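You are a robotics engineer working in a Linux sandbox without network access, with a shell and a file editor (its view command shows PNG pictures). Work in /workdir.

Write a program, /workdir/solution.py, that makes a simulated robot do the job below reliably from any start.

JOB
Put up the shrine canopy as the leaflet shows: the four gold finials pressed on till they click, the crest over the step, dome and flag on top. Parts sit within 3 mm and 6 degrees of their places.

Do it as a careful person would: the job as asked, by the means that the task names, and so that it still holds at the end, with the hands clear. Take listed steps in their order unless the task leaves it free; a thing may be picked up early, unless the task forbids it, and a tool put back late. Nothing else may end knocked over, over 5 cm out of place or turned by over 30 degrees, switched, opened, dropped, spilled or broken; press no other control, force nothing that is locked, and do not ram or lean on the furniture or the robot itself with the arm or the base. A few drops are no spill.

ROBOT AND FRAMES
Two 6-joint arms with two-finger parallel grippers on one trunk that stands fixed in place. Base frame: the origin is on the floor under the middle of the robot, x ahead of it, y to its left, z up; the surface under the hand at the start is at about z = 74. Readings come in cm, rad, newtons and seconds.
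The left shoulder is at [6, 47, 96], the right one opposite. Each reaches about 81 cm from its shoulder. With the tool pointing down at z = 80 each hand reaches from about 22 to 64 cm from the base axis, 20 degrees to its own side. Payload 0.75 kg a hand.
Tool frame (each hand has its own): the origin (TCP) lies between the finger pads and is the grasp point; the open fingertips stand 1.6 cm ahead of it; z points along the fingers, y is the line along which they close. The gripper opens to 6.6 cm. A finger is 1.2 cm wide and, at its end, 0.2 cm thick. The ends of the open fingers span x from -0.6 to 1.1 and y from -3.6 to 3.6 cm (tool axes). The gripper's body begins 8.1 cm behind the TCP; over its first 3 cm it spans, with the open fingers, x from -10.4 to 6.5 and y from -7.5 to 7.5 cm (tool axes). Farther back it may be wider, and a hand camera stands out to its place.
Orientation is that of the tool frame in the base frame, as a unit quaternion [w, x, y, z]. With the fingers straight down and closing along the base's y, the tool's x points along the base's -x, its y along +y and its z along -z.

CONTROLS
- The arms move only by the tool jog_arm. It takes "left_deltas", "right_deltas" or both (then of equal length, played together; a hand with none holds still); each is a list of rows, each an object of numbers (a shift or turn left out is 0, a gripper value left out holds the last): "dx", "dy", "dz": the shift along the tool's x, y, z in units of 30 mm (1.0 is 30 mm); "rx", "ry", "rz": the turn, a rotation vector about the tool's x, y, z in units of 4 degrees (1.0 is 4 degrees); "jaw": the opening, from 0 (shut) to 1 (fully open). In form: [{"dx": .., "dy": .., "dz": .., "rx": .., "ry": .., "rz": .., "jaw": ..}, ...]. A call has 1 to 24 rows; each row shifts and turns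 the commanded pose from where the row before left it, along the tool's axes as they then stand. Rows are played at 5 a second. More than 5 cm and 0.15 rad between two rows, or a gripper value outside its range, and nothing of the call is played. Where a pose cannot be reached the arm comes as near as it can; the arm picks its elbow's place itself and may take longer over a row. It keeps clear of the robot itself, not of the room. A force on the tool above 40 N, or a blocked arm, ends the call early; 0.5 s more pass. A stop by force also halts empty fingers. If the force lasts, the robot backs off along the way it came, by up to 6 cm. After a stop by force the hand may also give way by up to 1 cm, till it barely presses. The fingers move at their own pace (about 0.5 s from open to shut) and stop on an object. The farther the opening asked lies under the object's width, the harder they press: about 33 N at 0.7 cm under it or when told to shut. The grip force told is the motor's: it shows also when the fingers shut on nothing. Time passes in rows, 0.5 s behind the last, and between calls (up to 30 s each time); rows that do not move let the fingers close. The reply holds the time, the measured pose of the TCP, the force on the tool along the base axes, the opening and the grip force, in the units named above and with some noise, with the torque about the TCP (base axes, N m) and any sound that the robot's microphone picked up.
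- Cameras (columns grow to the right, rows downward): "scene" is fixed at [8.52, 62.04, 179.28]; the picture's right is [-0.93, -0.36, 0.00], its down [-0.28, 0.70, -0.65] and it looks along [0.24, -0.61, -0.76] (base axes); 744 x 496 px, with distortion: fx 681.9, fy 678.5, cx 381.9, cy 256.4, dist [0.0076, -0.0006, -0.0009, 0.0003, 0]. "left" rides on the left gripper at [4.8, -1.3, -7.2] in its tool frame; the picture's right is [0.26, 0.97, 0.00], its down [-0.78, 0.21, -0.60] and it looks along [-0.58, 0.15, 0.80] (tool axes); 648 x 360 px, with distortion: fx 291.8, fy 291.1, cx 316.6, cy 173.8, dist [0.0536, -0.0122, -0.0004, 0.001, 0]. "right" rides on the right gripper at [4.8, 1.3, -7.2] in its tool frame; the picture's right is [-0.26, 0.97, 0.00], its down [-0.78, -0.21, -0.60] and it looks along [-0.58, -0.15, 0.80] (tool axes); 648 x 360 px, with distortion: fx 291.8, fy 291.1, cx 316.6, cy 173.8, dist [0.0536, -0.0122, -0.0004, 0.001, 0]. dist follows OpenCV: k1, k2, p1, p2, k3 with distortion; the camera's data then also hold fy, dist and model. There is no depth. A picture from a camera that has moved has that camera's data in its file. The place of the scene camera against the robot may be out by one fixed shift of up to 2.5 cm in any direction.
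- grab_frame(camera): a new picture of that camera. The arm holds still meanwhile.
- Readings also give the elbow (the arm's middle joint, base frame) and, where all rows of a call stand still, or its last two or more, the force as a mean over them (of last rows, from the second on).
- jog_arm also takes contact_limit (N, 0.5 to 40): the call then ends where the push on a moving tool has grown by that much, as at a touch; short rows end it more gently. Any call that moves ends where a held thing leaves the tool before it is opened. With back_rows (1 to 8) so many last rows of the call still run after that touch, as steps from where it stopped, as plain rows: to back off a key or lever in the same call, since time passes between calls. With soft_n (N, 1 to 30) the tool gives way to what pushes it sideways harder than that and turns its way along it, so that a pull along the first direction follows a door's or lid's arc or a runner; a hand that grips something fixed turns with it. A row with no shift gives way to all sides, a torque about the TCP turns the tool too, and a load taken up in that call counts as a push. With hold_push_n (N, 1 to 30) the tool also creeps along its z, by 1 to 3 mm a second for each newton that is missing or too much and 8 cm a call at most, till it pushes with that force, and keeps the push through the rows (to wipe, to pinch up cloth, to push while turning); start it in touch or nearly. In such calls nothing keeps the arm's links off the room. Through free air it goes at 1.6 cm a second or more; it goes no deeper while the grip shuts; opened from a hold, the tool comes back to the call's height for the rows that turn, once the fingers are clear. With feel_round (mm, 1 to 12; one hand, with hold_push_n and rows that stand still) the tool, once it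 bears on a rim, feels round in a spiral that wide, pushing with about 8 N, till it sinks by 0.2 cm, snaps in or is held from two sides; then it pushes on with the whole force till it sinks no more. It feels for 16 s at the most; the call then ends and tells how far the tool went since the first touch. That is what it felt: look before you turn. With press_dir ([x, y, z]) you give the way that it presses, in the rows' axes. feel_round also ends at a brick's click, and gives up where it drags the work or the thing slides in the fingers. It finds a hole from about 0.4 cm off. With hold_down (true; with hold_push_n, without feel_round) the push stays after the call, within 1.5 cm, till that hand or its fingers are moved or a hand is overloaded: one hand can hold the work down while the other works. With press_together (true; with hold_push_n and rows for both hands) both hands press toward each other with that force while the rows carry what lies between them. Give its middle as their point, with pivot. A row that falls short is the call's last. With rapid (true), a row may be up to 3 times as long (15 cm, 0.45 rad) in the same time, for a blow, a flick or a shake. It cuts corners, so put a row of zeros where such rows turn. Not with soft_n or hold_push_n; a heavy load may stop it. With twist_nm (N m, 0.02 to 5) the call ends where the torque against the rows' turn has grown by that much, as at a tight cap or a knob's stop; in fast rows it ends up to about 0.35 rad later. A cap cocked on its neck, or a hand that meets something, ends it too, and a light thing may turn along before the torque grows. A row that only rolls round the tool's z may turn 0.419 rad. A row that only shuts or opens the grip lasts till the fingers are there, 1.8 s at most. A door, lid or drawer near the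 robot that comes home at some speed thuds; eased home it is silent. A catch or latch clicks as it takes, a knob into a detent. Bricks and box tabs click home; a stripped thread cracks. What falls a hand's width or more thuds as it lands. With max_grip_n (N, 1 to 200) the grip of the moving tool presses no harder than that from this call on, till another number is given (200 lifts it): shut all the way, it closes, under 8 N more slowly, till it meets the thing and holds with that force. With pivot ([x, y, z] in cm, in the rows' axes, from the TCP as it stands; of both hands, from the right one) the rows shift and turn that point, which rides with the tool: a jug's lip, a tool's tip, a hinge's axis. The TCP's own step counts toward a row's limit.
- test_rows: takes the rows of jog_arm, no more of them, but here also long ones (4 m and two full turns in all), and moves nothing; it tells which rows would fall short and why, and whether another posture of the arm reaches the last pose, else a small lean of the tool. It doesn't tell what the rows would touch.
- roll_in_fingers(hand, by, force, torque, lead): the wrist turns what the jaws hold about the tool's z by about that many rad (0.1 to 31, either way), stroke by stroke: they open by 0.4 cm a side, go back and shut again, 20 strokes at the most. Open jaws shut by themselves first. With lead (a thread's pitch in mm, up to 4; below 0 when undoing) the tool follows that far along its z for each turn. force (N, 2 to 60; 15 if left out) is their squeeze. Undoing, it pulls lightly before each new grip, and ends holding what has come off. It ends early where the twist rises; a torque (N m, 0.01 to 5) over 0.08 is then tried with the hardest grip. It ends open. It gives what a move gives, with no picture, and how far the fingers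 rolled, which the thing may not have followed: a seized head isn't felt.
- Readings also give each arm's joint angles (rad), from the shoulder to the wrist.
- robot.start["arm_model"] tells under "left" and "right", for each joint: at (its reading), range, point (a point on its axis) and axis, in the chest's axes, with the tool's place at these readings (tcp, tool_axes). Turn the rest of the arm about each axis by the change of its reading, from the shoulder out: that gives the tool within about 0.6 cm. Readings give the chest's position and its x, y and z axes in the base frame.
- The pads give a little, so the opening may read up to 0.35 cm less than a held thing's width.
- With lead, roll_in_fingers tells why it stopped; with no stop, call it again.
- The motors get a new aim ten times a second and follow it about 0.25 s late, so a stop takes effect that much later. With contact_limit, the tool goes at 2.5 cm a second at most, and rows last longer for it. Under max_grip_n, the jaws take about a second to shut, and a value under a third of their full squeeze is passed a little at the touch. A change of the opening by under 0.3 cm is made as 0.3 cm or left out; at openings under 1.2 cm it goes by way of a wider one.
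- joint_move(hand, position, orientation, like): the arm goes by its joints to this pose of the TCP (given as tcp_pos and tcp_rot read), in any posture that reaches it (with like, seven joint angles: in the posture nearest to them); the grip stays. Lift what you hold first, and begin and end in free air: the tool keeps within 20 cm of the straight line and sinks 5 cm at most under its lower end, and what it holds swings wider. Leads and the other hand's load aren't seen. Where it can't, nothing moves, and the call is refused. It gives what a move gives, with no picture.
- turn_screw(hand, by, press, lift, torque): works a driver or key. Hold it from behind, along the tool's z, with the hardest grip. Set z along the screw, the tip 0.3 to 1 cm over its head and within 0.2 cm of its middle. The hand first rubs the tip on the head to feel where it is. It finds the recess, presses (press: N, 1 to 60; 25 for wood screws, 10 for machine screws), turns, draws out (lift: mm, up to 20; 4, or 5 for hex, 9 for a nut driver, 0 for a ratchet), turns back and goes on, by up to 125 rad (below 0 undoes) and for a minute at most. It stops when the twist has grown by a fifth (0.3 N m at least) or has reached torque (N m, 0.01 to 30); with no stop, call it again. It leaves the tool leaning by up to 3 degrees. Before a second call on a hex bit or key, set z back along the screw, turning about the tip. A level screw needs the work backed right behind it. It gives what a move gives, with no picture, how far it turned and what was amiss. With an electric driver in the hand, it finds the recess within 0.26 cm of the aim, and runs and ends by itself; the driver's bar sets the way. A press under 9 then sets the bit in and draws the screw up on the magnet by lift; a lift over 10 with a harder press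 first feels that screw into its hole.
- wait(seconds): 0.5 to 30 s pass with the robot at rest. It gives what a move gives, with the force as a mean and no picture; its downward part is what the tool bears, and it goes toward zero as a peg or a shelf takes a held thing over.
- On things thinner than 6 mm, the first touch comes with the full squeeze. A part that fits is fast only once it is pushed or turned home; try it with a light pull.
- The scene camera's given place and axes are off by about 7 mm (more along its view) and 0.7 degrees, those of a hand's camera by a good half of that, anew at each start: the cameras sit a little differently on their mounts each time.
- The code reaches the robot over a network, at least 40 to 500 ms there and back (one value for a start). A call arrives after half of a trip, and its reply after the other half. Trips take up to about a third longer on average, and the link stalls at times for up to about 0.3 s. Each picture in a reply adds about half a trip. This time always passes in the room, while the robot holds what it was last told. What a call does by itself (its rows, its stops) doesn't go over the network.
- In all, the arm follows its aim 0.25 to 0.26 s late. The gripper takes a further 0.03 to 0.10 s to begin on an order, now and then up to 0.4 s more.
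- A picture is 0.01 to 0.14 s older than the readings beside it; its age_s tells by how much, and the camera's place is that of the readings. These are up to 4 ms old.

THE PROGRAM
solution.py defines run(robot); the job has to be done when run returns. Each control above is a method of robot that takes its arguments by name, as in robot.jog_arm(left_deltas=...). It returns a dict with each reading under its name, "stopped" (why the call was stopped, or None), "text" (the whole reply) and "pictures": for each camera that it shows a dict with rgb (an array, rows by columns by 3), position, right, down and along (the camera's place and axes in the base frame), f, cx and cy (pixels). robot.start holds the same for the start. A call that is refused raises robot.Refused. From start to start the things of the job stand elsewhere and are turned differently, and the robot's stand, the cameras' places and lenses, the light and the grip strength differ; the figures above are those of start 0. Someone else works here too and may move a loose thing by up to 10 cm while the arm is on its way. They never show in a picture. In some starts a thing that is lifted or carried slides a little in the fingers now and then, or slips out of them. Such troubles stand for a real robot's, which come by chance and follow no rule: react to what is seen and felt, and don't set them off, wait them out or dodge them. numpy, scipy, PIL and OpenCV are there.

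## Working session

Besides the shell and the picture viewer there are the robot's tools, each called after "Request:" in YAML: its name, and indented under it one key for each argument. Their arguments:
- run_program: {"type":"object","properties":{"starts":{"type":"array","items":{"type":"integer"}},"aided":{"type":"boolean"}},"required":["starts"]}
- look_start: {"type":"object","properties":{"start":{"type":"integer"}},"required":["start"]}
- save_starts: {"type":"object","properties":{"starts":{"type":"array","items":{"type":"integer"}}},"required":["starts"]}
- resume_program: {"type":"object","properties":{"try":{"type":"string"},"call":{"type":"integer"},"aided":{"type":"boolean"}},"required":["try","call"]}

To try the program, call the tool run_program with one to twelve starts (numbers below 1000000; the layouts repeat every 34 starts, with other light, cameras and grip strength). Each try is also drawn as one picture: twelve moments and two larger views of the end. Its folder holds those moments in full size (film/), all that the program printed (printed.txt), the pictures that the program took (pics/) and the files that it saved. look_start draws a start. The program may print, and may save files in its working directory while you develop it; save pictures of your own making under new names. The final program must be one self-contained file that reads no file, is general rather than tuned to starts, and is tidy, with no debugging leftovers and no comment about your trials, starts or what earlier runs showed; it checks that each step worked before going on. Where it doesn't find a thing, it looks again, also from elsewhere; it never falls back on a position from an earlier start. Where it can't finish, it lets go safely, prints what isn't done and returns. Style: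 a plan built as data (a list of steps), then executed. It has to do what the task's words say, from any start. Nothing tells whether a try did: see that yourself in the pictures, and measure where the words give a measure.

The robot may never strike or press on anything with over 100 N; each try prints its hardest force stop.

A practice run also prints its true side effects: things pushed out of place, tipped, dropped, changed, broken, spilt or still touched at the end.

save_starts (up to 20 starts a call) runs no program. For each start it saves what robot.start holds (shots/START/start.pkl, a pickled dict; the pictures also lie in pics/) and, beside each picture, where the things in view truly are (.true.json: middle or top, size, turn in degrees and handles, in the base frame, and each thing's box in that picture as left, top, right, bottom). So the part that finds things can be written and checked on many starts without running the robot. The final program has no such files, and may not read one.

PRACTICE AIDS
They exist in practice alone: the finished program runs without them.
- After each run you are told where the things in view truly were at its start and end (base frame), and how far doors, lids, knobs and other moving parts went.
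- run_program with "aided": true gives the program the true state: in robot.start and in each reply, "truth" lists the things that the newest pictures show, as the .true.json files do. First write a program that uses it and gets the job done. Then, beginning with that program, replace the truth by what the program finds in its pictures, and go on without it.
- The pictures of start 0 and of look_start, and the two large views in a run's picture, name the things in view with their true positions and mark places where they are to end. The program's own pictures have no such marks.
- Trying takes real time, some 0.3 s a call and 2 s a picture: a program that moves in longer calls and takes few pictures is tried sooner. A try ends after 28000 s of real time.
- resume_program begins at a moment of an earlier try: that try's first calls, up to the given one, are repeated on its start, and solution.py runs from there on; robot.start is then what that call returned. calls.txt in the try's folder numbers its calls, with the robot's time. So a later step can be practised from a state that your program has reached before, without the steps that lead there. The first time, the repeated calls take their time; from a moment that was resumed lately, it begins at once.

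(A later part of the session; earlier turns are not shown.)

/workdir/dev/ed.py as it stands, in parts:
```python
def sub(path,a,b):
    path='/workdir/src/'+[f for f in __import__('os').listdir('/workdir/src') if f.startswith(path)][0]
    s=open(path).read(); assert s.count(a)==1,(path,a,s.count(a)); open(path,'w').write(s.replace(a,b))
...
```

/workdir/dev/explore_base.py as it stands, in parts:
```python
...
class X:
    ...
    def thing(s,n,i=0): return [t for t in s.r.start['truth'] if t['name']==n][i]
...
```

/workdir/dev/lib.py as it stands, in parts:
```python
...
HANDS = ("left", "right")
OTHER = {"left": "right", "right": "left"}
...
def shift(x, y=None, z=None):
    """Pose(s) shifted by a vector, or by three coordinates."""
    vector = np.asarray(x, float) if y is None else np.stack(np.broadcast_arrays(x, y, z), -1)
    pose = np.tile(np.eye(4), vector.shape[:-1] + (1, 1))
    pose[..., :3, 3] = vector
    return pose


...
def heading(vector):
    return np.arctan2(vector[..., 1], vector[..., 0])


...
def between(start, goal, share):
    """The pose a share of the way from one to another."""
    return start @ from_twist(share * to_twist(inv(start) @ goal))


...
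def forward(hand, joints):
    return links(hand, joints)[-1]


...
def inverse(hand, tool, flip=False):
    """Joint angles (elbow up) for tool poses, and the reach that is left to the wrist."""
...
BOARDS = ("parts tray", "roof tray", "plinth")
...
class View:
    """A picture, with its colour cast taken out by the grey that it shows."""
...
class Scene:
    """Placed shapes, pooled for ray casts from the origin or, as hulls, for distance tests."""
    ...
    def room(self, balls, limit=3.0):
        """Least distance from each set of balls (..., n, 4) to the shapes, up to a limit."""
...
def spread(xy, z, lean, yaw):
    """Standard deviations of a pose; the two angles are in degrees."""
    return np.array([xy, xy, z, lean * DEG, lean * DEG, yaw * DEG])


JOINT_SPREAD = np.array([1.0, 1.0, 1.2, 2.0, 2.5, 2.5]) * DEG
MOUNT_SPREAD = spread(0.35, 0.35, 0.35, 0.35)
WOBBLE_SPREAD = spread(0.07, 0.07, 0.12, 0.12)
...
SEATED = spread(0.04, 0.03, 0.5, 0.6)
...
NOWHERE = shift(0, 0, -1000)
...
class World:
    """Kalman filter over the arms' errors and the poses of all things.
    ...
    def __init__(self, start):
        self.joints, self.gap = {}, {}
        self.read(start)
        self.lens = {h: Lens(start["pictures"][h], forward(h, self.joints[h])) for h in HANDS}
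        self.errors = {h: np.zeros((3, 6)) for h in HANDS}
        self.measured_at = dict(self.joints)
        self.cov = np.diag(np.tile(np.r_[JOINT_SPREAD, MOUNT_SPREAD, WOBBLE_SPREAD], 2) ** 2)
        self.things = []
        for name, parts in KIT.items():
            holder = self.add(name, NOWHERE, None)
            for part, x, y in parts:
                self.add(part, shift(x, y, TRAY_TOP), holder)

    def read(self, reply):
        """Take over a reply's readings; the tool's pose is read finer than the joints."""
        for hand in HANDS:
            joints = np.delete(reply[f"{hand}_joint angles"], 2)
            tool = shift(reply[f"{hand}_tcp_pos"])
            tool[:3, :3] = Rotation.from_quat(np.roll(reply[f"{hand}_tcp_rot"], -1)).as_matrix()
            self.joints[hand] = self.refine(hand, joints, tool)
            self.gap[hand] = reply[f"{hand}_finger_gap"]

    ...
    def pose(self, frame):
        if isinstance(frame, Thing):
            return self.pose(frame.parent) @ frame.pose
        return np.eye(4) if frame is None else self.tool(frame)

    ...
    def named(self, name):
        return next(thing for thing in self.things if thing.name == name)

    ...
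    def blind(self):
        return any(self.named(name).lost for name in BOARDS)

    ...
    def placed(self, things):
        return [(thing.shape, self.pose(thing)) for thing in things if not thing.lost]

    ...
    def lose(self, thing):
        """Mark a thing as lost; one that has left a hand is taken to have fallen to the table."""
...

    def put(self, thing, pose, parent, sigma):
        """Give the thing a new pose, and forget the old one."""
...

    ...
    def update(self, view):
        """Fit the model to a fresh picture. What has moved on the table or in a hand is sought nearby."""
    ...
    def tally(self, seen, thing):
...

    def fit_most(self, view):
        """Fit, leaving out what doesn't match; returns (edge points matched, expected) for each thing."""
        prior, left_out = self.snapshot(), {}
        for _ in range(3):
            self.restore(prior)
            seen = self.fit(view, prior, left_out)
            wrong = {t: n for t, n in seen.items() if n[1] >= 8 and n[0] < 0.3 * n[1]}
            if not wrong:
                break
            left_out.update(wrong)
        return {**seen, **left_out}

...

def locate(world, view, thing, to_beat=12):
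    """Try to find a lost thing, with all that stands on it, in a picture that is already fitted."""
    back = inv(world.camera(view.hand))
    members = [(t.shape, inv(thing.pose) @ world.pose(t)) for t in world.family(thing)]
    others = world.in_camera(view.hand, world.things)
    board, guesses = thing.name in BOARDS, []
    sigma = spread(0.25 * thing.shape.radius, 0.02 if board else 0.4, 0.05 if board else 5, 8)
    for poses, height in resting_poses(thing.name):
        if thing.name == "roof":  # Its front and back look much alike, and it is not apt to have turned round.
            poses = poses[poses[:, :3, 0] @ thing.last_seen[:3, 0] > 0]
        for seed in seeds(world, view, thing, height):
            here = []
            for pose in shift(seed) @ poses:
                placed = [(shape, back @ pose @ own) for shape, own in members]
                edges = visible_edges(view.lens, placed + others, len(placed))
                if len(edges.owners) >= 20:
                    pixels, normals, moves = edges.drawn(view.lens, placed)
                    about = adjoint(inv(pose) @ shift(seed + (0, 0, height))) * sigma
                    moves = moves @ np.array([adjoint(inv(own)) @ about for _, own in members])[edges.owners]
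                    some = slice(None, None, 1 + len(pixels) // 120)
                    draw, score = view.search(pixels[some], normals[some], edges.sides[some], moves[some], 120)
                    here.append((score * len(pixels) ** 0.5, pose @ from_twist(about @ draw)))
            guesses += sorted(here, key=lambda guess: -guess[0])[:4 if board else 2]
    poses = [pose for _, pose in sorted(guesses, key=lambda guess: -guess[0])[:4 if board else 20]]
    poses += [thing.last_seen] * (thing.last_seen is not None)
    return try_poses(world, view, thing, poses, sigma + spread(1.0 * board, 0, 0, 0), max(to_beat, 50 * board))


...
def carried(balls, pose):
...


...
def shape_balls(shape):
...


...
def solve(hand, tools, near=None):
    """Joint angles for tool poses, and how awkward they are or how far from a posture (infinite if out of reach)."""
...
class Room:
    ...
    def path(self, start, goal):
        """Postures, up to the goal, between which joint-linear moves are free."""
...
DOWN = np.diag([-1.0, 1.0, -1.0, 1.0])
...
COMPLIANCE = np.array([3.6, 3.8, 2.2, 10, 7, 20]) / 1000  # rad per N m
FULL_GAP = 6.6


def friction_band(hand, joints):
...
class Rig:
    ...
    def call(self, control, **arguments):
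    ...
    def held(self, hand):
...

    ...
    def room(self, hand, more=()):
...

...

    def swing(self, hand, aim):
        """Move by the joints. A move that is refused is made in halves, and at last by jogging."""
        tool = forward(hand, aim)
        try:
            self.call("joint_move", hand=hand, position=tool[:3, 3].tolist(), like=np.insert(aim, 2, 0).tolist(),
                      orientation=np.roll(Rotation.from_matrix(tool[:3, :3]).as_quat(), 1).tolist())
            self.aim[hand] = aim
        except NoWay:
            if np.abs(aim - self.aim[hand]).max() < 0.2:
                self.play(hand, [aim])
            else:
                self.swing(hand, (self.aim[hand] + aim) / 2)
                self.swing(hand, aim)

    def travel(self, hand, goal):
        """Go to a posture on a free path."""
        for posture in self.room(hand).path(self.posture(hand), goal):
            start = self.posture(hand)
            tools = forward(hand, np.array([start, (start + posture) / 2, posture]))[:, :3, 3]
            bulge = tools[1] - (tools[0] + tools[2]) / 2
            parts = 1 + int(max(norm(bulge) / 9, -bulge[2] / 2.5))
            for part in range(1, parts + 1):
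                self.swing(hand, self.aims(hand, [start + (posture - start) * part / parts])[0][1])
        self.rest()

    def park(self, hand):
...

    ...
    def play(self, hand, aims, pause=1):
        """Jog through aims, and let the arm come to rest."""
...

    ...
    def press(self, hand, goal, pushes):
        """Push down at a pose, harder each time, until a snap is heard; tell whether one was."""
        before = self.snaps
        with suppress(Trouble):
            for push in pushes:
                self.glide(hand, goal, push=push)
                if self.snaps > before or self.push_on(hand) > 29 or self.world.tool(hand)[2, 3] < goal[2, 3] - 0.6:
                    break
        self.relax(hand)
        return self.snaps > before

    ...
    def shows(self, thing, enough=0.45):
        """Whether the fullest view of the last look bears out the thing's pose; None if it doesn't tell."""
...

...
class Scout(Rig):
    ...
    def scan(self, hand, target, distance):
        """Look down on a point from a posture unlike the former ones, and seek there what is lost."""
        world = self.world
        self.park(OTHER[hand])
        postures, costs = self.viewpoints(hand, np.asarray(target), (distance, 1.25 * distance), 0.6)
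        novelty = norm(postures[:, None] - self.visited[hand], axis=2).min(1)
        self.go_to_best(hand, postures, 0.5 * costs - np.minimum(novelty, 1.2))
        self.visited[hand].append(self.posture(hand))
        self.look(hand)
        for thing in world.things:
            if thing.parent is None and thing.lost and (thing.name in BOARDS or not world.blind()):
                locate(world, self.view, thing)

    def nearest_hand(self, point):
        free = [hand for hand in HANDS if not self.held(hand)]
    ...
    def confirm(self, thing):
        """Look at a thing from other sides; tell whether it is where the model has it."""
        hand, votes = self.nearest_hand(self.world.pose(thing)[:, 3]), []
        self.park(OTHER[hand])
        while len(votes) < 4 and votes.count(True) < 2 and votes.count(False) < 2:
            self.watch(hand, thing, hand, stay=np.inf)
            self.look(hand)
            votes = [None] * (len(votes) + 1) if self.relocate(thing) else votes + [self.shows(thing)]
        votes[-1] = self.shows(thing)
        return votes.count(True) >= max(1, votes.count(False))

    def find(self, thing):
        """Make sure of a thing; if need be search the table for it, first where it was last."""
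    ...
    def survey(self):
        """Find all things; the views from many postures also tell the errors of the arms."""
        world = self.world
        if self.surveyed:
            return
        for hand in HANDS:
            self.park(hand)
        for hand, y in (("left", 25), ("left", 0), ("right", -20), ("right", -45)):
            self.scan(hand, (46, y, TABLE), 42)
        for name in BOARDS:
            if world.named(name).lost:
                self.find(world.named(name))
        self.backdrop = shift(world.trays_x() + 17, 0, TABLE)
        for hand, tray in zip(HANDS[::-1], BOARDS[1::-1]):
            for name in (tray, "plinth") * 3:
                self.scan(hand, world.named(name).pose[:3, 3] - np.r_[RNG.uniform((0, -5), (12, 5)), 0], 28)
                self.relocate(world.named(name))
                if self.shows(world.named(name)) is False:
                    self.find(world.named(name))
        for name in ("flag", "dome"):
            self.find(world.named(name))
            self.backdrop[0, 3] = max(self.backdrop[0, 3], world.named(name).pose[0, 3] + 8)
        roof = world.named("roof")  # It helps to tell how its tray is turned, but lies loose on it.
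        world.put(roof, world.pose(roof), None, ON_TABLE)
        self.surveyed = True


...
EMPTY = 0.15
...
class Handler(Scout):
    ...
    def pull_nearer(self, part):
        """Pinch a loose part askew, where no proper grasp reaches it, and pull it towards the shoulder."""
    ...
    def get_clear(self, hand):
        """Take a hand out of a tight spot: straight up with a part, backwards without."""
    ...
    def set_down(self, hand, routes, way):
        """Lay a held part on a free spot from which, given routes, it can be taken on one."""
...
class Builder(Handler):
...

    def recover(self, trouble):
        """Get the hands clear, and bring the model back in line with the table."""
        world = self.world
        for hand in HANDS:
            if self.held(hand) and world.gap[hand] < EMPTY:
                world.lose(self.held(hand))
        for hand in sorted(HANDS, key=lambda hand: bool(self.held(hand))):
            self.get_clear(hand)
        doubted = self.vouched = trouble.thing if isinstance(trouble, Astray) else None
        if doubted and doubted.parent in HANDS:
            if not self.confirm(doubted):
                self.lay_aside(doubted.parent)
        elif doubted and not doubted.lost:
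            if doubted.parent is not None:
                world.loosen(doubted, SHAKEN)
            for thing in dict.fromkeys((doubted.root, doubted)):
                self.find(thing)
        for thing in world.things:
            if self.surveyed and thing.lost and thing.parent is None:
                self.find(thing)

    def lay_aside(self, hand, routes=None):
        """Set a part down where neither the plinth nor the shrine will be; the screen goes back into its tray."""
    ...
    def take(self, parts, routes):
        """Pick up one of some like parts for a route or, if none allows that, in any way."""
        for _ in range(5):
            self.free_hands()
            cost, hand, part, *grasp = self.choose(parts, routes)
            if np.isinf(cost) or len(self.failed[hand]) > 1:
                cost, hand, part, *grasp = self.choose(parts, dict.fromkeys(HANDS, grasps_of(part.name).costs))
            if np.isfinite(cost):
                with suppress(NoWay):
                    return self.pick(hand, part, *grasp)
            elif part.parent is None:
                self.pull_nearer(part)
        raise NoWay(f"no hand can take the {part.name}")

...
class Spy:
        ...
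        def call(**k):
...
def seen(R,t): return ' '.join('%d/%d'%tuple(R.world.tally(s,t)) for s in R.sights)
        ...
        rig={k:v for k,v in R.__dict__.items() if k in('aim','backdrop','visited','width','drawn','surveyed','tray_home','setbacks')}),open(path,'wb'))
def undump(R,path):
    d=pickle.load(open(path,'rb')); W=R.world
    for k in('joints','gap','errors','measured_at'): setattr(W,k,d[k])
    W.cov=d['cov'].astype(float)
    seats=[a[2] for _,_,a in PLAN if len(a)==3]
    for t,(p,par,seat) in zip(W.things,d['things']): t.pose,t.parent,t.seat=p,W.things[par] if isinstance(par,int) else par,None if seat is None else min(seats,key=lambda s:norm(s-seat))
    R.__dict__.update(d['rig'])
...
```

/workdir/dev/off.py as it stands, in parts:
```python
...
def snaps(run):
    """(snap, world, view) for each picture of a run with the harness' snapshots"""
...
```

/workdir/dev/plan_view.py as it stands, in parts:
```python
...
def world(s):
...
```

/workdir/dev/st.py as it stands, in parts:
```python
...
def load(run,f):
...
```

```bash
cd /workdir && cat dev/lib.py | head -20; sed -n '60,70p' dev/off.py; ls runs/*/snaps.pkl | wc -l; ls runs/036_start112/pics | wc -l; cat > tmp/q7.py <<'E'
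import sys; sys.path.insert(0,'/workdir/dev')
from off import *
import lib
run='/workdir/runs/'+sys.argv[1]; ref=pickle.load(open('/workdir/runs/'+sys.argv[2]+'/snaps.pkl','rb'))[-1]['errors']
skip=[int(a) for a in sys.argv[3].split(',') if a]; exec(sys.argv[4] if len(sys.argv)>4 else '')
log,S,F=snaps(run); W=World(log[0][2])
for s in S[:20]:
    if s['call'] in skip: continue
    W.joints=dict(s['joints']); W.gap=dict(s['gap']); h=s['hand']
    v=View(h,W.lens[h],cv2.imread(F[s['call']])[...,::-1].copy()); seen=W.update(v)
    for t in W.things:
        if t.parent is None and t.lost and t.name in BOARDS: locate(W,v,t)
    out=[]
    for k,g in enumerate(HANDS):
        d=(W.errors[g]-ref[g])[:2].ravel(); C=W.cov[18*k:18*k+12,18*k:18*k+12]
        out.append('%5.1f'%np.sqrt(d@np.linalg.solve(C+np.diag(np.r_[[.002]*6,[.05]*3,[.002]*3]**2),d)))
    P={n:np.r_[W.pose(W.named(n))[:2,3],np.degrees(heading(W.pose(W.named(n))[:,0]))] for n in('screen','roof','plinth')}
    print(s['call'],h[0],*out,np.degrees(W.errors[h][0]).round(1),W.errors[h][1][:3].round(1),*P.values(),'%d/%d'%tuple(np.sum([(0,0)]+list(seen.values()),0)))
E
OMP_NUM_THREADS=1 python3 tmp/q7.py 040_start120 039_start120 "" > tmp/o1 & OMP_NUM_THREADS=1 python3 tmp/q7.py 040_start120 039_start120 16 > tmp/o2; wait; cat tmp/o1; echo; cat tmp/o2
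```

```text
"""Put up the shrine canopy with two arms and their hand cameras.

The program keeps a model of the table: every part as a few convex pieces, and a
Kalman filter over their poses and the errors of both arms, fed by the edges in each
picture. Grasps, hand-overs and paths are planned in that model. The job itself is the
list PLAN at the end of the file. Lengths are in cm, angles in rad unless noted.
"""
from collections import Counter
from contextlib import suppress
from dataclasses import dataclass
from functools import cache
from itertools import product

import cv2
import numpy as np
from numpy.linalg import inv, norm
from scipy.sparse.csgraph import dijkstra
from scipy.spatial.transform import Rotation

cv2.setNumThreads(1)
    for t,(n,p,seen) in zip(W.things,s['things']): W.put(t,p,None,spread(.03,.03,.2,.2))
    return W,View(s['hand'],W.lens[s['hand']],cv2.imread(F[s['call']])[...,::-1].copy())
135
988
8 l   2.5   4.6 [ 0.   0.4  0.5 -0.1  1.4  0.1] [-0. -0.  0.] [ 52.66  33.61 -84.72] [0. 5. 0.] [ 44.6    3.27 -84.96] 0/0
11 l   2.2   4.6 [-0.3 -0.2  0.6 -0.4  1.9 -2. ] [-0.3 -0.3  0.3] [ 52.45  33.32 -86.62] [0. 5. 0.] [ 43.47   3.24 -86.68] 598/712
16 r   4.7   8.0 [-0.9  0.  -1.4  0.5  2.6  0.1] [-0.1  0.3 -0.1] [ 52.08  32.51 -87.94] [ 50.07 -25.08 -85.52] [ 42.41   2.64 -87.94] 49/103
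19 r   9.5   7.2 [ 1.2 -0.1 -1.2 -0.5  2.   2.9] [-0.2 -0.4 -1.1] [ 52.06  31.76 -88.91] [ 49.05 -25.68 -86.57] [ 41.89   2.07 -88.92] 192/224
22 r  10.6   6.2 [ 1.8  0.3 -1.1 -0.8  1.5  3.3] [-0.1  0.1 -1.1] [ 52.25  31.75 -88.98] [ 49.35 -26.01 -86.72] [ 42.03   2.07 -89.  ] 264/289
25 r  10.6   5.6 [ 1.9  0.3 -0.8 -1.1  1.2  3.2] [-0.1  0.2 -1.2] [ 51.71  34.16 -85.88] [ 49.48 -26.01 -86.5 ] [ 43.07   3.95 -86.16] 416/447
29 r  11.0   5.2 [ 1.9  0.5 -1.1 -1.2  1.4  3.3] [-0.1  0.2 -1.3] [ 51.64  34.08 -85.77] [ 49.54 -26.06 -86.38] [ 43.06   3.86 -86.04] 282/316
32 r  11.7   5.2 [ 2.   0.5 -1.  -1.2  1.5  3.3] [ 0.   0.2 -1.3] [ 51.43  34.09 -85.7 ] [ 49.39 -25.99 -86.22] [ 42.88   3.86 -85.93] 380/475
35 r  11.7   4.8 [ 1.9  0.5 -1.1 -1.3  1.4  3.2] [ 0.1  0.3 -1.3] [ 51.48  34.06 -85.67] [ 49.46 -26.03 -86.16] [ 42.94   3.83 -85.92] 249/318
38 r  11.9   4.7 [ 1.9  0.5 -1.  -1.3  1.5  3.1] [ 0.1  0.3 -1.3] [ 51.38  34.05 -85.61] [ 49.44 -26.04 -86.1 ] [ 42.89   3.81 -85.83] 324/393
44 l  15.0   3.1 [ 0.3  2.2 -0.1 -0.2  0.1 -2.8] [-0.7 -0.1 -1.2] [ 52.65  33.34 -86.56] [ 49.77 -26.59 -86.92] [ 43.66   3.36 -86.72] 496/606
48 l  15.0   3.9 [-0.1  2.3 -1.1  0.   0.8 -2.9] [-0.6 -0.1 -0.8] [ 52.82  33.46 -86.62] [ 49.78 -26.49 -87.09] [ 43.76   3.47 -86.89] 339/390
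51 l  15.6   3.8 [ 0.   2.2 -1.2 -0.1  1.  -2.6] [-0.6 -0.2 -0.7] [ 53.16  32.06 -87.92] [ 49.75 -26.48 -87.02] [ 43.69   3.47 -86.82] 494/566
54 l  15.0   3.6 [ 0.2  2.1 -1.2 -0.2  1.2 -2.5] [-0.4 -0.1 -0.6] [ 53.23  32.   -87.78] [ 49.24 -27.83 -88.14] [ 43.7    2.26 -87.75] 391/412
58 l  14.7   3.6 [ 0.2  2.1 -1.3 -0.2  1.4 -2.5] [-0.4 -0.1 -0.6] [ 53.74  33.31 -87.1 ] [ 49.25 -27.78 -88.07] [ 43.69   2.29 -87.7 ] 417/521
62 l  14.4   3.5 [ 0.2  2.2 -1.6 -0.1  1.6 -2.6] [-0.4 -0.1 -0.5] [ 53.21  32.14 -87.72] [ 49.22 -27.79 -88.11] [ 43.67   2.27 -87.77] 322/362
69 r  14.2   4.0 [ 0.9  0.9 -1.6 -1.2  1.6  3.1] [ 0.1  0.3 -1.3] [ 53.14  32.35 -87.15] [ 49.61 -26.97 -87.38] [ 43.9    2.38 -87.26] 138/176
72 r  14.2   3.9 [ 0.8  0.9 -1.5 -1.2  1.6  3. ] [ 0.1  0.3 -1.3] [ 53.14  32.39 -87.08] [ 49.75 -26.94 -87.31] [ 43.93   2.41 -87.18] 35/47
76 r  14.4   3.6 [ 0.8  0.8 -1.5 -1.2  1.6  3. ] [ 0.1  0.3 -1.3] [ 53.16  32.43 -86.99] [ 49.9  -26.9  -87.25] [ 44.     2.43 -87.08] 173/182
79 r  14.4   3.6 [ 0.8  0.8 -1.5 -1.2  1.6  2.9] [ 0.1  0.3 -1.3] [ 53.16  32.44 -86.97] [ 49.94 -26.89 -87.23] [ 44.01   2.44 -87.06] 194/218

8 l   2.5   4.6 [ 0.   0.4  0.5 -0.1  1.4  0.1] [-0. -0.  0.] [ 52.66  33.61 -84.72] [0. 5. 0.] [ 44.6    3.27 -84.96] 0/0
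11 l   2.2   4.6 [-0.3 -0.2  0.6 -0.4  1.9 -2. ] [-0.3 -0.3  0.3] [ 52.45  33.32 -86.62] [0. 5. 0.] [ 43.47   3.24 -86.68] 598/712
19 r   2.2   4.3 [ 0.1 -0.9 -1.  -1.7  2.6 -0.3] [ 0.   0.2 -0.2] [ 52.45  33.32 -86.62] [ 49.67 -27.77 -84.55] [ 43.47   3.24 -86.68] 0/0
22 r   2.2   3.8 [ 0.2 -0.1 -1.7 -2.1  2.8  1.7] [-0.1 -0.1 -0.5] [ 52.45  33.32 -86.62] [ 49.86 -27.75 -86.43] [ 43.47   3.24 -86.68] 266/288
25 r   2.1   2.5 [ 0.9  0.2 -0.9 -1.4  1.8  2.9] [ 0.1  0.2 -1.1] [ 52.46  33.23 -86.5 ] [ 49.69 -26.85 -87.05] [ 43.55   3.13 -86.58] 435/469
29 r   2.0   2.5 [ 1.   0.6 -1.  -1.5  1.7  3. ] [ 0.1  0.3 -1.3] [ 52.47  33.24 -86.4 ] [ 49.82 -26.81 -86.91] [ 43.61   3.13 -86.48] 284/320
32 r   2.6   2.8 [ 1.   0.5 -1.  -1.4  1.7  3.1] [ 0.1  0.3 -1.3] [ 52.6   33.26 -86.55] [ 49.76 -26.77 -87.02] [ 43.64   3.17 -86.64] 378/463
35 r   2.5   2.6 [ 1.   0.5 -1.  -1.4  1.6  3.1] [ 0.1  0.3 -1.3] [ 52.58  33.26 -86.5 ] [ 49.8  -26.77 -86.93] [ 43.66   3.17 -86.59] 258/323
38 r   2.5   2.6 [ 1.   0.5 -1.  -1.4  1.6  3.1] [ 0.1  0.3 -1.3] [ 52.59  33.25 -86.49] [ 49.81 -26.78 -86.94] [ 43.67   3.16 -86.59] 327/391
44 l   3.3   2.6 [-0.3  0.3 -0.3 -0.2  2.4 -2. ] [-0.3 -0.3  0.4] [ 52.66  33.21 -86.17] [ 49.82 -26.82 -86.99] [ 43.71   3.12 -86.64] 583/693
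48 l   3.8   2.5 [-0.3  0.5 -0.7 -0.2  2.6 -2.1] [-0.2 -0.2  0.5] [ 52.86  33.13 -86.34] [ 49.87 -26.9  -87.15] [ 43.83   3.06 -86.81] 334/384
51 l   3.8   2.6 [-0.2  0.5 -0.6 -0.3  2.4 -2.1] [-0.1 -0.1  0.5] [ 52.91  33.09 -86.49] [ 49.88 -26.93 -87.2 ] [ 43.86   3.03 -86.85] 502/554
54 l   4.3   2.6 [-0.2  0.5 -0.5 -0.4  2.4 -2.1] [-0.1 -0.   0.5] [ 52.91  33.1  -86.51] [ 49.88 -26.93 -87.21] [ 43.86   3.04 -86.85] 410/420
58 l   4.5   2.6 [-0.3  0.5 -0.5 -0.3  2.4 -2.2] [-0.1 -0.   0.5] [ 52.92  33.12 -86.41] [ 49.88 -26.92 -87.22] [ 43.86   3.05 -86.86] 413/519
62 l   4.8   2.6 [-0.3  0.5 -0.5 -0.3  2.3 -2.2] [-0.1 -0.   0.5] [ 52.93  33.12 -86.42] [ 49.88 -26.92 -87.24] [ 43.86   3.05 -86.86] 360/407
69 r   4.8   2.6 [ 0.8  0.5 -1.1 -1.4  1.6  3.1] [ 0.1  0.3 -1.3] [ 52.93  33.13 -86.4 ] [ 49.9  -26.92 -87.24] [ 43.87   3.06 -86.84] 171/181
72 r   4.8   2.6 [ 0.8  0.5 -1.1 -1.4  1.6  3.1] [ 0.1  0.3 -1.3] [ 52.93  33.13 -86.4 ] [ 49.9  -26.92 -87.24] [ 43.88   3.06 -86.84] 40/41
76 r   4.7   2.6 [ 0.8  0.6 -1.1 -1.4  1.6  3.1] [ 0.1  0.3 -1.3] [ 52.94  33.13 -86.39] [ 49.91 -26.91 -87.24] [ 43.88   3.06 -86.84] 174/182
79 r   4.7   2.7 [ 0.8  0.6 -1.1 -1.4  1.6  3.1] [ 0.1  0.3 -1.3] [ 52.94  33.13 -86.39] [ 49.91 -26.92 -87.24] [ 43.88   3.06 -86.83] 189/211
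```

```bash
cd /workdir && cat > tmp/q8.py <<'E'
import sys; sys.path.insert(0,'/workdir/dev')
from off import *
rows=[]
for f in sorted(glob.glob('/workdir/runs/0[34]*/snaps.pkl')):
    S=pickle.load(open(f,'rb'))
    if len(S)<60 or S[0]['call']>20 or S[0]['errors']['right'].any(): continue
    d=[]
    for h in HANDS:
        q=inverse(h,shift(42,0,85)@DOWN)[0]
        cam=lambda e:forward(h,q+e[h][0])
        d.append(norm((cam(S[15]['errors'])-cam(S[-1]['errors']))[:3,3]))
    first={h:[tuple(np.sum([m for n,p,m in s['things']],0)) for s in S[:16] if s['hand']==h] for h in HANDS}
    rows.append((max(d),f[14:-10],np.round(d,2),[' '.join('%d/%d'%a for a in v[:4]) for v in first.values()],min(a/b for v in first.values() for a,b in v if b>20)))
print(len(rows))
for r in sorted(rows,key=lambda r:-r[0])[:16]: print(*r[1:4],'%.2f'%r[4])
print('poor pictures')
for r in sorted(rows,key=lambda r:r[4])[:16]: print(*r[1:4],'%.2f'%r[4])
E
python3 tmp/q8.py
```

```text
104
039_start120 [0.97 0.16] ['0/0 600/733 143/971 305/656', '41/121 178/198 334/384 390/498'] 0.13
039_start122 [0.39 0.72] ['0/0 486/557 734/806 314/379', '393/442 417/477 330/356 591/619'] 0.77
034_start58 [0.39 0.61] ['0/0 524/656 477/554 458/492', '576/626 404/435 385/419 575/610'] 0.80
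039_start129 [0.2  0.57] ['0/0 0/0 709/793 606/689', '611/700 395/464 241/261 419/440'] 0.78
034_start51 [0.18 0.55] ['0/0 537/634 561/634 508/568', '366/430 514/538 446/468 463/486'] 0.84
039_start126 [0.28 0.5 ] ['0/0 576/699 651/761 344/375', '206/260 384/423 201/240 357/373'] 0.76
030_start23 [0.15 0.48] ['0/0 536/657 586/692 449/486', '583/641 204/213 416/428 575/706'] 0.81
030_start24 [0.38 0.47] ['0/0 468/638 436/540 424/489', '538/624 379/409 354/393 472/520'] 0.73
031_start5 [0.13 0.44] ['0/0 507/596 659/788 468/501', '627/758 314/393 201/224 631/681'] 0.80
031_start23 [0.24 0.41] ['0/0 511/652 616/704 457/505', '587/649 201/215 366/400 566/648'] 0.78
034_start46 [0.24 0.4 ] ['0/0 397/443 468/570 598/664', '524/631 516/634 281/343 509/539'] 0.81
032_start47 [0.28 0.4 ] ['0/0 522/682 678/766 372/411', '528/597 374/408 385/428 470/502'] 0.77
031_start3 [0.07 0.38] ['0/0 475/566 560/639 548/596', '611/709 602/658 366/401 360/370'] 0.84
032_start54 [0.18 0.36] ['0/0 562/622 684/805 493/522', '409/436 436/460 351/382 443/460'] 0.83
032_start34 [0.35 0.1 ] ['0/0 501/586', '226/407 424/487 247/360 217/388'] 0.09
040_start120 [0.34 0.09] ['0/0 607/734 485/591 327/413', '46/109 185/220 264/283 420/465'] 0.42
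poor pictures
032_start34 [0.35 0.1 ] ['0/0 501/586', '226/407 424/487 247/360 217/388'] 0.09
039_start120 [0.97 0.16] ['0/0 600/733 143/971 305/656', '41/121 178/198 334/384 390/498'] 0.13
040_start120 [0.34 0.09] ['0/0 607/734 485/591 327/413', '46/109 185/220 264/283 420/465'] 0.42
030_start32 [0.02 0.15] ['0/0 703/846 492/579 473/549', '544/625 363/455 378/399 320/413'] 0.66
030_start24 [0.38 0.47] ['0/0 468/638 436/540 424/489', '538/624 379/409 354/393 472/520'] 0.73
031_start28 [0.25 0.18] ['0/0 298/346 412/511 476/529', '524/618 435/453 563/597 595/723'] 0.74
036_start116 [0.05 0.17] ['0/0 481/610 625/777 401/483', '608/731 426/484 410/426 305/406'] 0.75
032_start55 [0.18 0.09] ['0/0 288/347 428/529 453/531', '447/576 257/266 340/362 511/679'] 0.75
031_start33 [0.1  0.09] ['0/0 362/435 459/529 499/523', '448/481 289/293 427/467 568/753'] 0.75
039_start126 [0.28 0.5 ] ['0/0 576/699 651/761 344/375', '206/260 384/423 201/240 357/373'] 0.76
034_start53 [0.09 0.26] ['0/0 506/588 650/853 598/646', '257/278 427/515 354/389 654/691'] 0.76
032_start47 [0.28 0.4 ] ['0/0 522/682 678/766 372/411', '528/597 374/408 385/428 470/502'] 0.77
032_start38 [0.14 0.1 ] ['0/0 414/444 738/795 535/587', '416/456 238/261 402/430 425/459'] 0.77
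031_start32 [0.12 0.1 ] ['0/0 661/824 662/740 430/488', '579/684 370/449 406/428 349/454'] 0.77
032_start45 [0.04 0.06] ['0/0 312/372 662/723 436/490', '456/500 361/384 376/416 383/498'] 0.77
039_start122 [0.39 0.72] ['0/0 486/557 734/806 314/379', '393/442 417/477 330/356 591/619'] 0.77
```

```bash
cd /workdir && cp -r src tmp/src_040 && cp dev/lib.py tmp/lib_old.py && python3 - <<'E'
import sys; sys.path.insert(0,'dev')
from ed import *
sub('40','MOUNT_SPREAD = spread(0.35, 0.35, 0.35, 0.35)','MOUNT_SPREAD = spread(0.35, 0.6, 0.35, 0.35)')
sub('40','''        self.things = []
        for name, parts''','''        self.things, self.calibrated = [], False
        for name, parts''')
sub('40','''        """Fit, leaving out what doesn't match; returns (edge points matched, expected) for each thing."""
''','''        """Fit, leaving out what doesn't match; returns (edge points matched, expected) for each thing.

        Until the arms' errors are known a false match does lasting harm, so then a whole tray has to match well.
        """
''')
sub('40','''            wrong = {t: n for t, n in seen.items() if n[1] >= 8 and n[0] < 0.3 * n[1]}
''','''            wrong = {t: n for t, n in seen.items() if n[1] >= 8 and n[0] < 0.3 * n[1]
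                     or not self.calibrated and self.tally(seen, t.root) @ (1, -0.62) < 0}
''')
sub('65','''                    self.find(world.named(name))
        for name in ("flag", "dome"):''','''                    self.find(world.named(name))
        world.calibrated = True
        for name in ("flag", "dome"):''')
sub('45','''    poses = [pose for _, pose in sorted(guesses, key=lambda guess: -guess[0])[:4 if board else 20]]
''','''    poses = [pose for _, pose in sorted(guesses, key=lambda guess: -guess[0]) if board or has_room(world, thing, pose)]
    poses = poses[:4 if board else 20]
''')
sub('45','''def locate(world''','''def has_room(world, thing, pose):
    """Whether a thing could lie in a pose without reaching deep into another."""
    return Scene(world.placed(world.things), hulls=True).room(carried(shape_balls(thing.shape), pose)) > -1.2


def locate(world''')
between('60','''    def swing(self''','''    def travel(''','''    def swing(self, hand, aim):
        """Move by the joints, in halves if that is refused.

        Such a move can take a detour that locks an elbow which is nearly straight, so there the same way is jogged.
        """
        start, tool = self.aim[hand], forward(hand, aim)
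        widest = np.abs(aim - start).max()
        if min(start[2], aim[2]) > BENT or start[4] * aim[4] < 0.02:
            with suppress(NoWay):
                self.call("joint_move", hand=hand, position=tool[:3, 3].tolist(), like=np.insert(aim, 2, 0).tolist(),
                          orientation=np.roll(Rotation.from_matrix(tool[:3, :3]).as_quat(), 1).tolist())
                self.aim[hand] = aim
                return
            if widest > 0.2:
                self.swing(hand, (start + aim) / 2)
                self.swing(hand, aim)
                return
        self.play(hand, np.linspace(start, aim, int(widest / 0.12) + 2)[1:], 0)

''')
sub('60','FULL_GAP = 6.6\n','FULL_GAP = 6.6\nBENT = 1.15  # An elbow that is bent farther than this is well clear of locking.\n')
sub('90','''            elif part.parent is None:
                self.pull_nearer(part)''','''            elif part.parent is None:
                self.find(part)
                self.pull_nearer(part)''')
between('90','''        for hand in HANDS:
            with suppress(Trouble):
                self.get_clear(hand)
                if self.held(hand):
                    self.lay_aside(hand)''','''            with suppress(Trouble):
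                self.park(hand)''','''        for attempt, hand in product(range(4), HANDS):
            with suppress(Trouble):
                if self.held(hand) and self.world.gap[hand] < EMPTY:
                    self.world.lose(self.held(hand))
                self.get_clear(hand)
                if self.held(hand):
                    self.set_down(hand, None, []) if attempt else self.lay_aside(hand)
''')
E
sed -n '/def give_up/,/^def on_plinth/p' src/90_job.py; cat dev/build.sh; python3 - <<'E'
import pickle,numpy as np
rows=pickle.load(open('/workdir/tmp/jm.pkl','rb'))
m=np.array([min(r[3][2],r[4][2])<=1.15 and r[3][4]*r[4][4]>=.02 for r in rows]); print(m.mean(), np.mean([min(r[3][2],r[4][2])<=1.15 and r[3][4]*r[4][4]<.02 for r in rows]))
E
```

```text
    def give_up(self):
        """Let go of all that is held, on the table if there is no better place, and take the hands clear."""
        for attempt, hand in product(range(4), HANDS):
            with suppress(Trouble):
                if self.held(hand) and self.world.gap[hand] < EMPTY:
                    self.world.lose(self.held(hand))
                self.get_clear(hand)
                if self.held(hand):
                    self.set_down(hand, None, []) if attempt else self.lay_aside(hand)
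            with suppress(Trouble):
                self.park(hand)


#!/bin/bash
# build.sh [extra files]: src + harness -> dev/lib.py and (with extras) solution.py
cd /workdir; cat src/*.py dev/spy.py > dev/lib.py
cat src/*.py dev/spy.py "$@" > solution.py
0.2496253856324372 0.007183781401498457
```

```bash
cd /workdir && cp tmp/src_040/45_finding.py src/45_finding.py && python3 - <<'E'
import sys; sys.path.insert(0,'dev')
from ed import *
sub('65','''        for thing in world.things:
            if thing.parent is None and thing.lost and (thing.name in BOARDS or not world.blind()):
''','''        for thing in world.things:
            if not world.calibrated and thing.name in ("dome", "flag") and self.shows(thing) is False:
                world.put(thing, NOWHERE, None, SEATED)
            if thing.parent is None and thing.lost and (thing.name in BOARDS or not world.blind()):
''')
sub('65','''        self.park(OTHER[hand])
        while len(votes) < 4''','''        enough = 0.55 if thing.parent is None else 0.45
        self.park(OTHER[hand])
        while len(votes) < 4''')
sub('65','''votes + [self.shows(thing)]
        votes[-1] = self.shows(thing)''','''votes + [self.shows(thing, enough)]
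        votes[-1] = self.shows(thing, enough)''')
sub('90','''    def recover(self, trouble):
        """Get the hands clear, and bring the model back in line with the table."""
        world = self.world
        for hand in HANDS:
            if self.held(hand) and world.gap[hand] < EMPTY:
                world.lose(self.held(hand))
        for hand in sorted(HANDS, key=lambda hand: bool(self.held(hand))):
            self.get_clear(hand)
''','''    def clear_hands(self):
        """Note what has slipped away, and take the hands out of tight spots, an empty one first."""
        for hand in HANDS:
            if self.held(hand) and self.world.gap[hand] < EMPTY:
                self.world.lose(self.held(hand))
        for hand in sorted(HANDS, key=lambda hand: bool(self.held(hand))):
            self.get_clear(hand)

    def recover(self, trouble):
        """Get the hands clear, and bring the model back in line with the table."""
        world = self.world
        self.clear_hands()
''')
between('90','''        for attempt, hand in product(range(4), HANDS):''','''

def on_plinth''','''        for attempt, hand in product(range(4), HANDS):
            with suppress(Trouble):
                self.clear_hands()
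                if self.held(hand) and attempt:
                    self.set_down(hand, None, [])
                elif self.held(hand):
                    self.lay_aside(hand)
                self.park(hand)
''')
E
sed -i "s/def undump(R,path):/def undump(R,path):\n    R.world.calibrated=True/" dev/spy.py; bash dev/build.sh; cat > tmp/q9.py <<'E'
"""replay of the survey's pictures: q9.py lib run..."""
import sys,importlib.util,pickle,glob,os,cv2,numpy as np
sp=importlib.util.spec_from_file_location('L',sys.argv[1]); L=importlib.util.module_from_spec(sp); sys.modules['L']=L; sp.loader.exec_module(L)
globals().update({k:v for k,v in vars(L).items() if not k.startswith('__')})
for run in sys.argv[2:]:
    run='/workdir/runs/'+run; log=pickle.load(open(run+'/log.pkl','rb')); S=pickle.load(open(run+'/snaps.pkl','rb'))
    F=sorted((f for f in glob.glob(run+'/pics/*.png') if '/000_' not in f),key=lambda f:int(os.path.basename(f).split('_')[0]))
    F=dict(zip([i for i,l in enumerate(log) if l[0]=='grab_frame'],F)); W=World(log[0][2]); ref=S[-1]['errors']; t0=time.process_time(); low=1
    for s in S[:16]:
        W.joints=dict(s['joints']); W.gap=dict(s['gap']); h=s['hand']
        v=View(h,W.lens[h],cv2.imread(F[s['call']])[...,::-1].copy()); seen=W.update(v)
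        m,e=np.sum([(0,0)]+list(seen.values()),0); low=min(low,m/e) if e>20 else low
        for t in W.things:
            if t.parent is None and t.lost and t.name in BOARDS: locate(W,v,t)
    T={t['name']:t for n,a,r in log[:60][::-1] for t in r.get('truth') or []}; out=[]
    for n,tn,dy in(('screen','back screen',0),('roof','canopy roof',0),('plinth','canopy plinth',-.9)):
        if tn in T: out.append(norm((W.pose(W.named(n))@shift(0,dy,0))[:2,3]-T[tn]['centre'][:2]))
    mh=[]
    for k,g in enumerate(HANDS):
        d=(W.errors[g]-ref[g])[:2].ravel(); C=W.cov[18*k:18*k+12,18*k:18*k+12]
        mh.append(np.sqrt(d@np.linalg.solve(C+np.diag(np.r_[[.002]*6,[.05]*3,[.002]*3]**2),d)))
    print(run[14:],np.round(out,2),np.round(mh,1),'low %.2f cpu %.0f'%(low,time.process_time()-t0),flush=True)
E
R="040_start120 039_start120 039_start122 034_start58 039_start129 034_start51 039_start126 040_start142 040_start140 039_start131 040_start132 039_start125"
OMP_NUM_THREADS=1 python3 tmp/q9.py tmp/lib_old.py $R > tmp/o1 2>&1 & OMP_NUM_THREADS=1 python3 tmp/q9.py dev/lib.py $R > tmp/o2 2>&1; wait; paste tmp/o1 tmp/o2
```

```text
040_start120 [0.78 1.18 0.85] [2.8 2.1] low 0.48 cpu 10	040_start120 [0.53 0.22 0.34] [16.4  2. ] low 0.37 cpu 9
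039_start120 [0.51 0.26 0.37] [4.5 3.6] low 0.77 cpu 7	039_start120 [0.55 0.3  0.41] [4.5 3.3] low 0.77 cpu 7
039_start122 [1.09 0.72 0.76] [11.3  5.1] low 0.78 cpu 8	039_start122 [1.17 0.77 0.8 ] [11.5  5.3] low 0.78 cpu 8
034_start58 [1.21 0.94 0.96] [8.5 5. ] low 0.78 cpu 8	034_start58 [1.09 0.82 0.86] [7.5 4.4] low 0.81 cpu 8
039_start129 [0.4  0.72 0.59] [3.6 5.8] low 0.76 cpu 11	039_start129 [0.02 0.16 0.1 ] [2.6 1.8] low 0.85 cpu 9
034_start51 [0.45 0.53 0.44] [4.3 3. ] low 0.84 cpu 8	034_start51 [0.8  0.93 0.73] [6.8 6.4] low 0.84 cpu 8
039_start126 [0.94 0.82 0.8 ] [6.1 3.8] low 0.76 cpu 9	039_start126 [0.93 0.83 0.82] [6.5 3.8] low 0.77 cpu 9
040_start142 [0.27 0.38 0.29] [2.8 3.1] low 0.86 cpu 7	040_start142 [0.53 0.63 0.58] [5.9 5.6] low 0.79 cpu 8
040_start140 [1.06 0.53 0.77] [1.5 1.4] low 0.83 cpu 6	040_start140 [0.99 0.51 0.74] [1.  1.7] low 0.83 cpu 6
039_start131 [0.65 0.45 0.56] [1.9 2.3] low 0.81 cpu 7	039_start131 [0.61 0.42 0.52] [1.8 2.1] low 0.81 cpu 7
040_start132 [1.37 0.74 1.04] [3.2 1.6] low 0.86 cpu 6	040_start132 [1.41 0.79 0.65] [2.9 1.7] low 0.46 cpu 10
039_start125 [0.59 0.78 0.46] [4.3 3.8] low 0.83 cpu 9	039_start125 [0.53 0.72 0.44] [3.7 4.1] low 0.83 cpu 9Traceback (most recent call last):
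  File "<stdin>", line 38, in <module>
  File "/workdir/dev/ed.py", line 7, in between
    s=open(path).read(); assert s.count(a)==1,(path,a,s.count(a)); i=s.index(a); j=s.index(z,i+1) if z else len(s); open(path,'w').write(s[:i]+b+s[j:])
                                                                                   ~~~~~~~^^^^^^^
ValueError: substring not found
```

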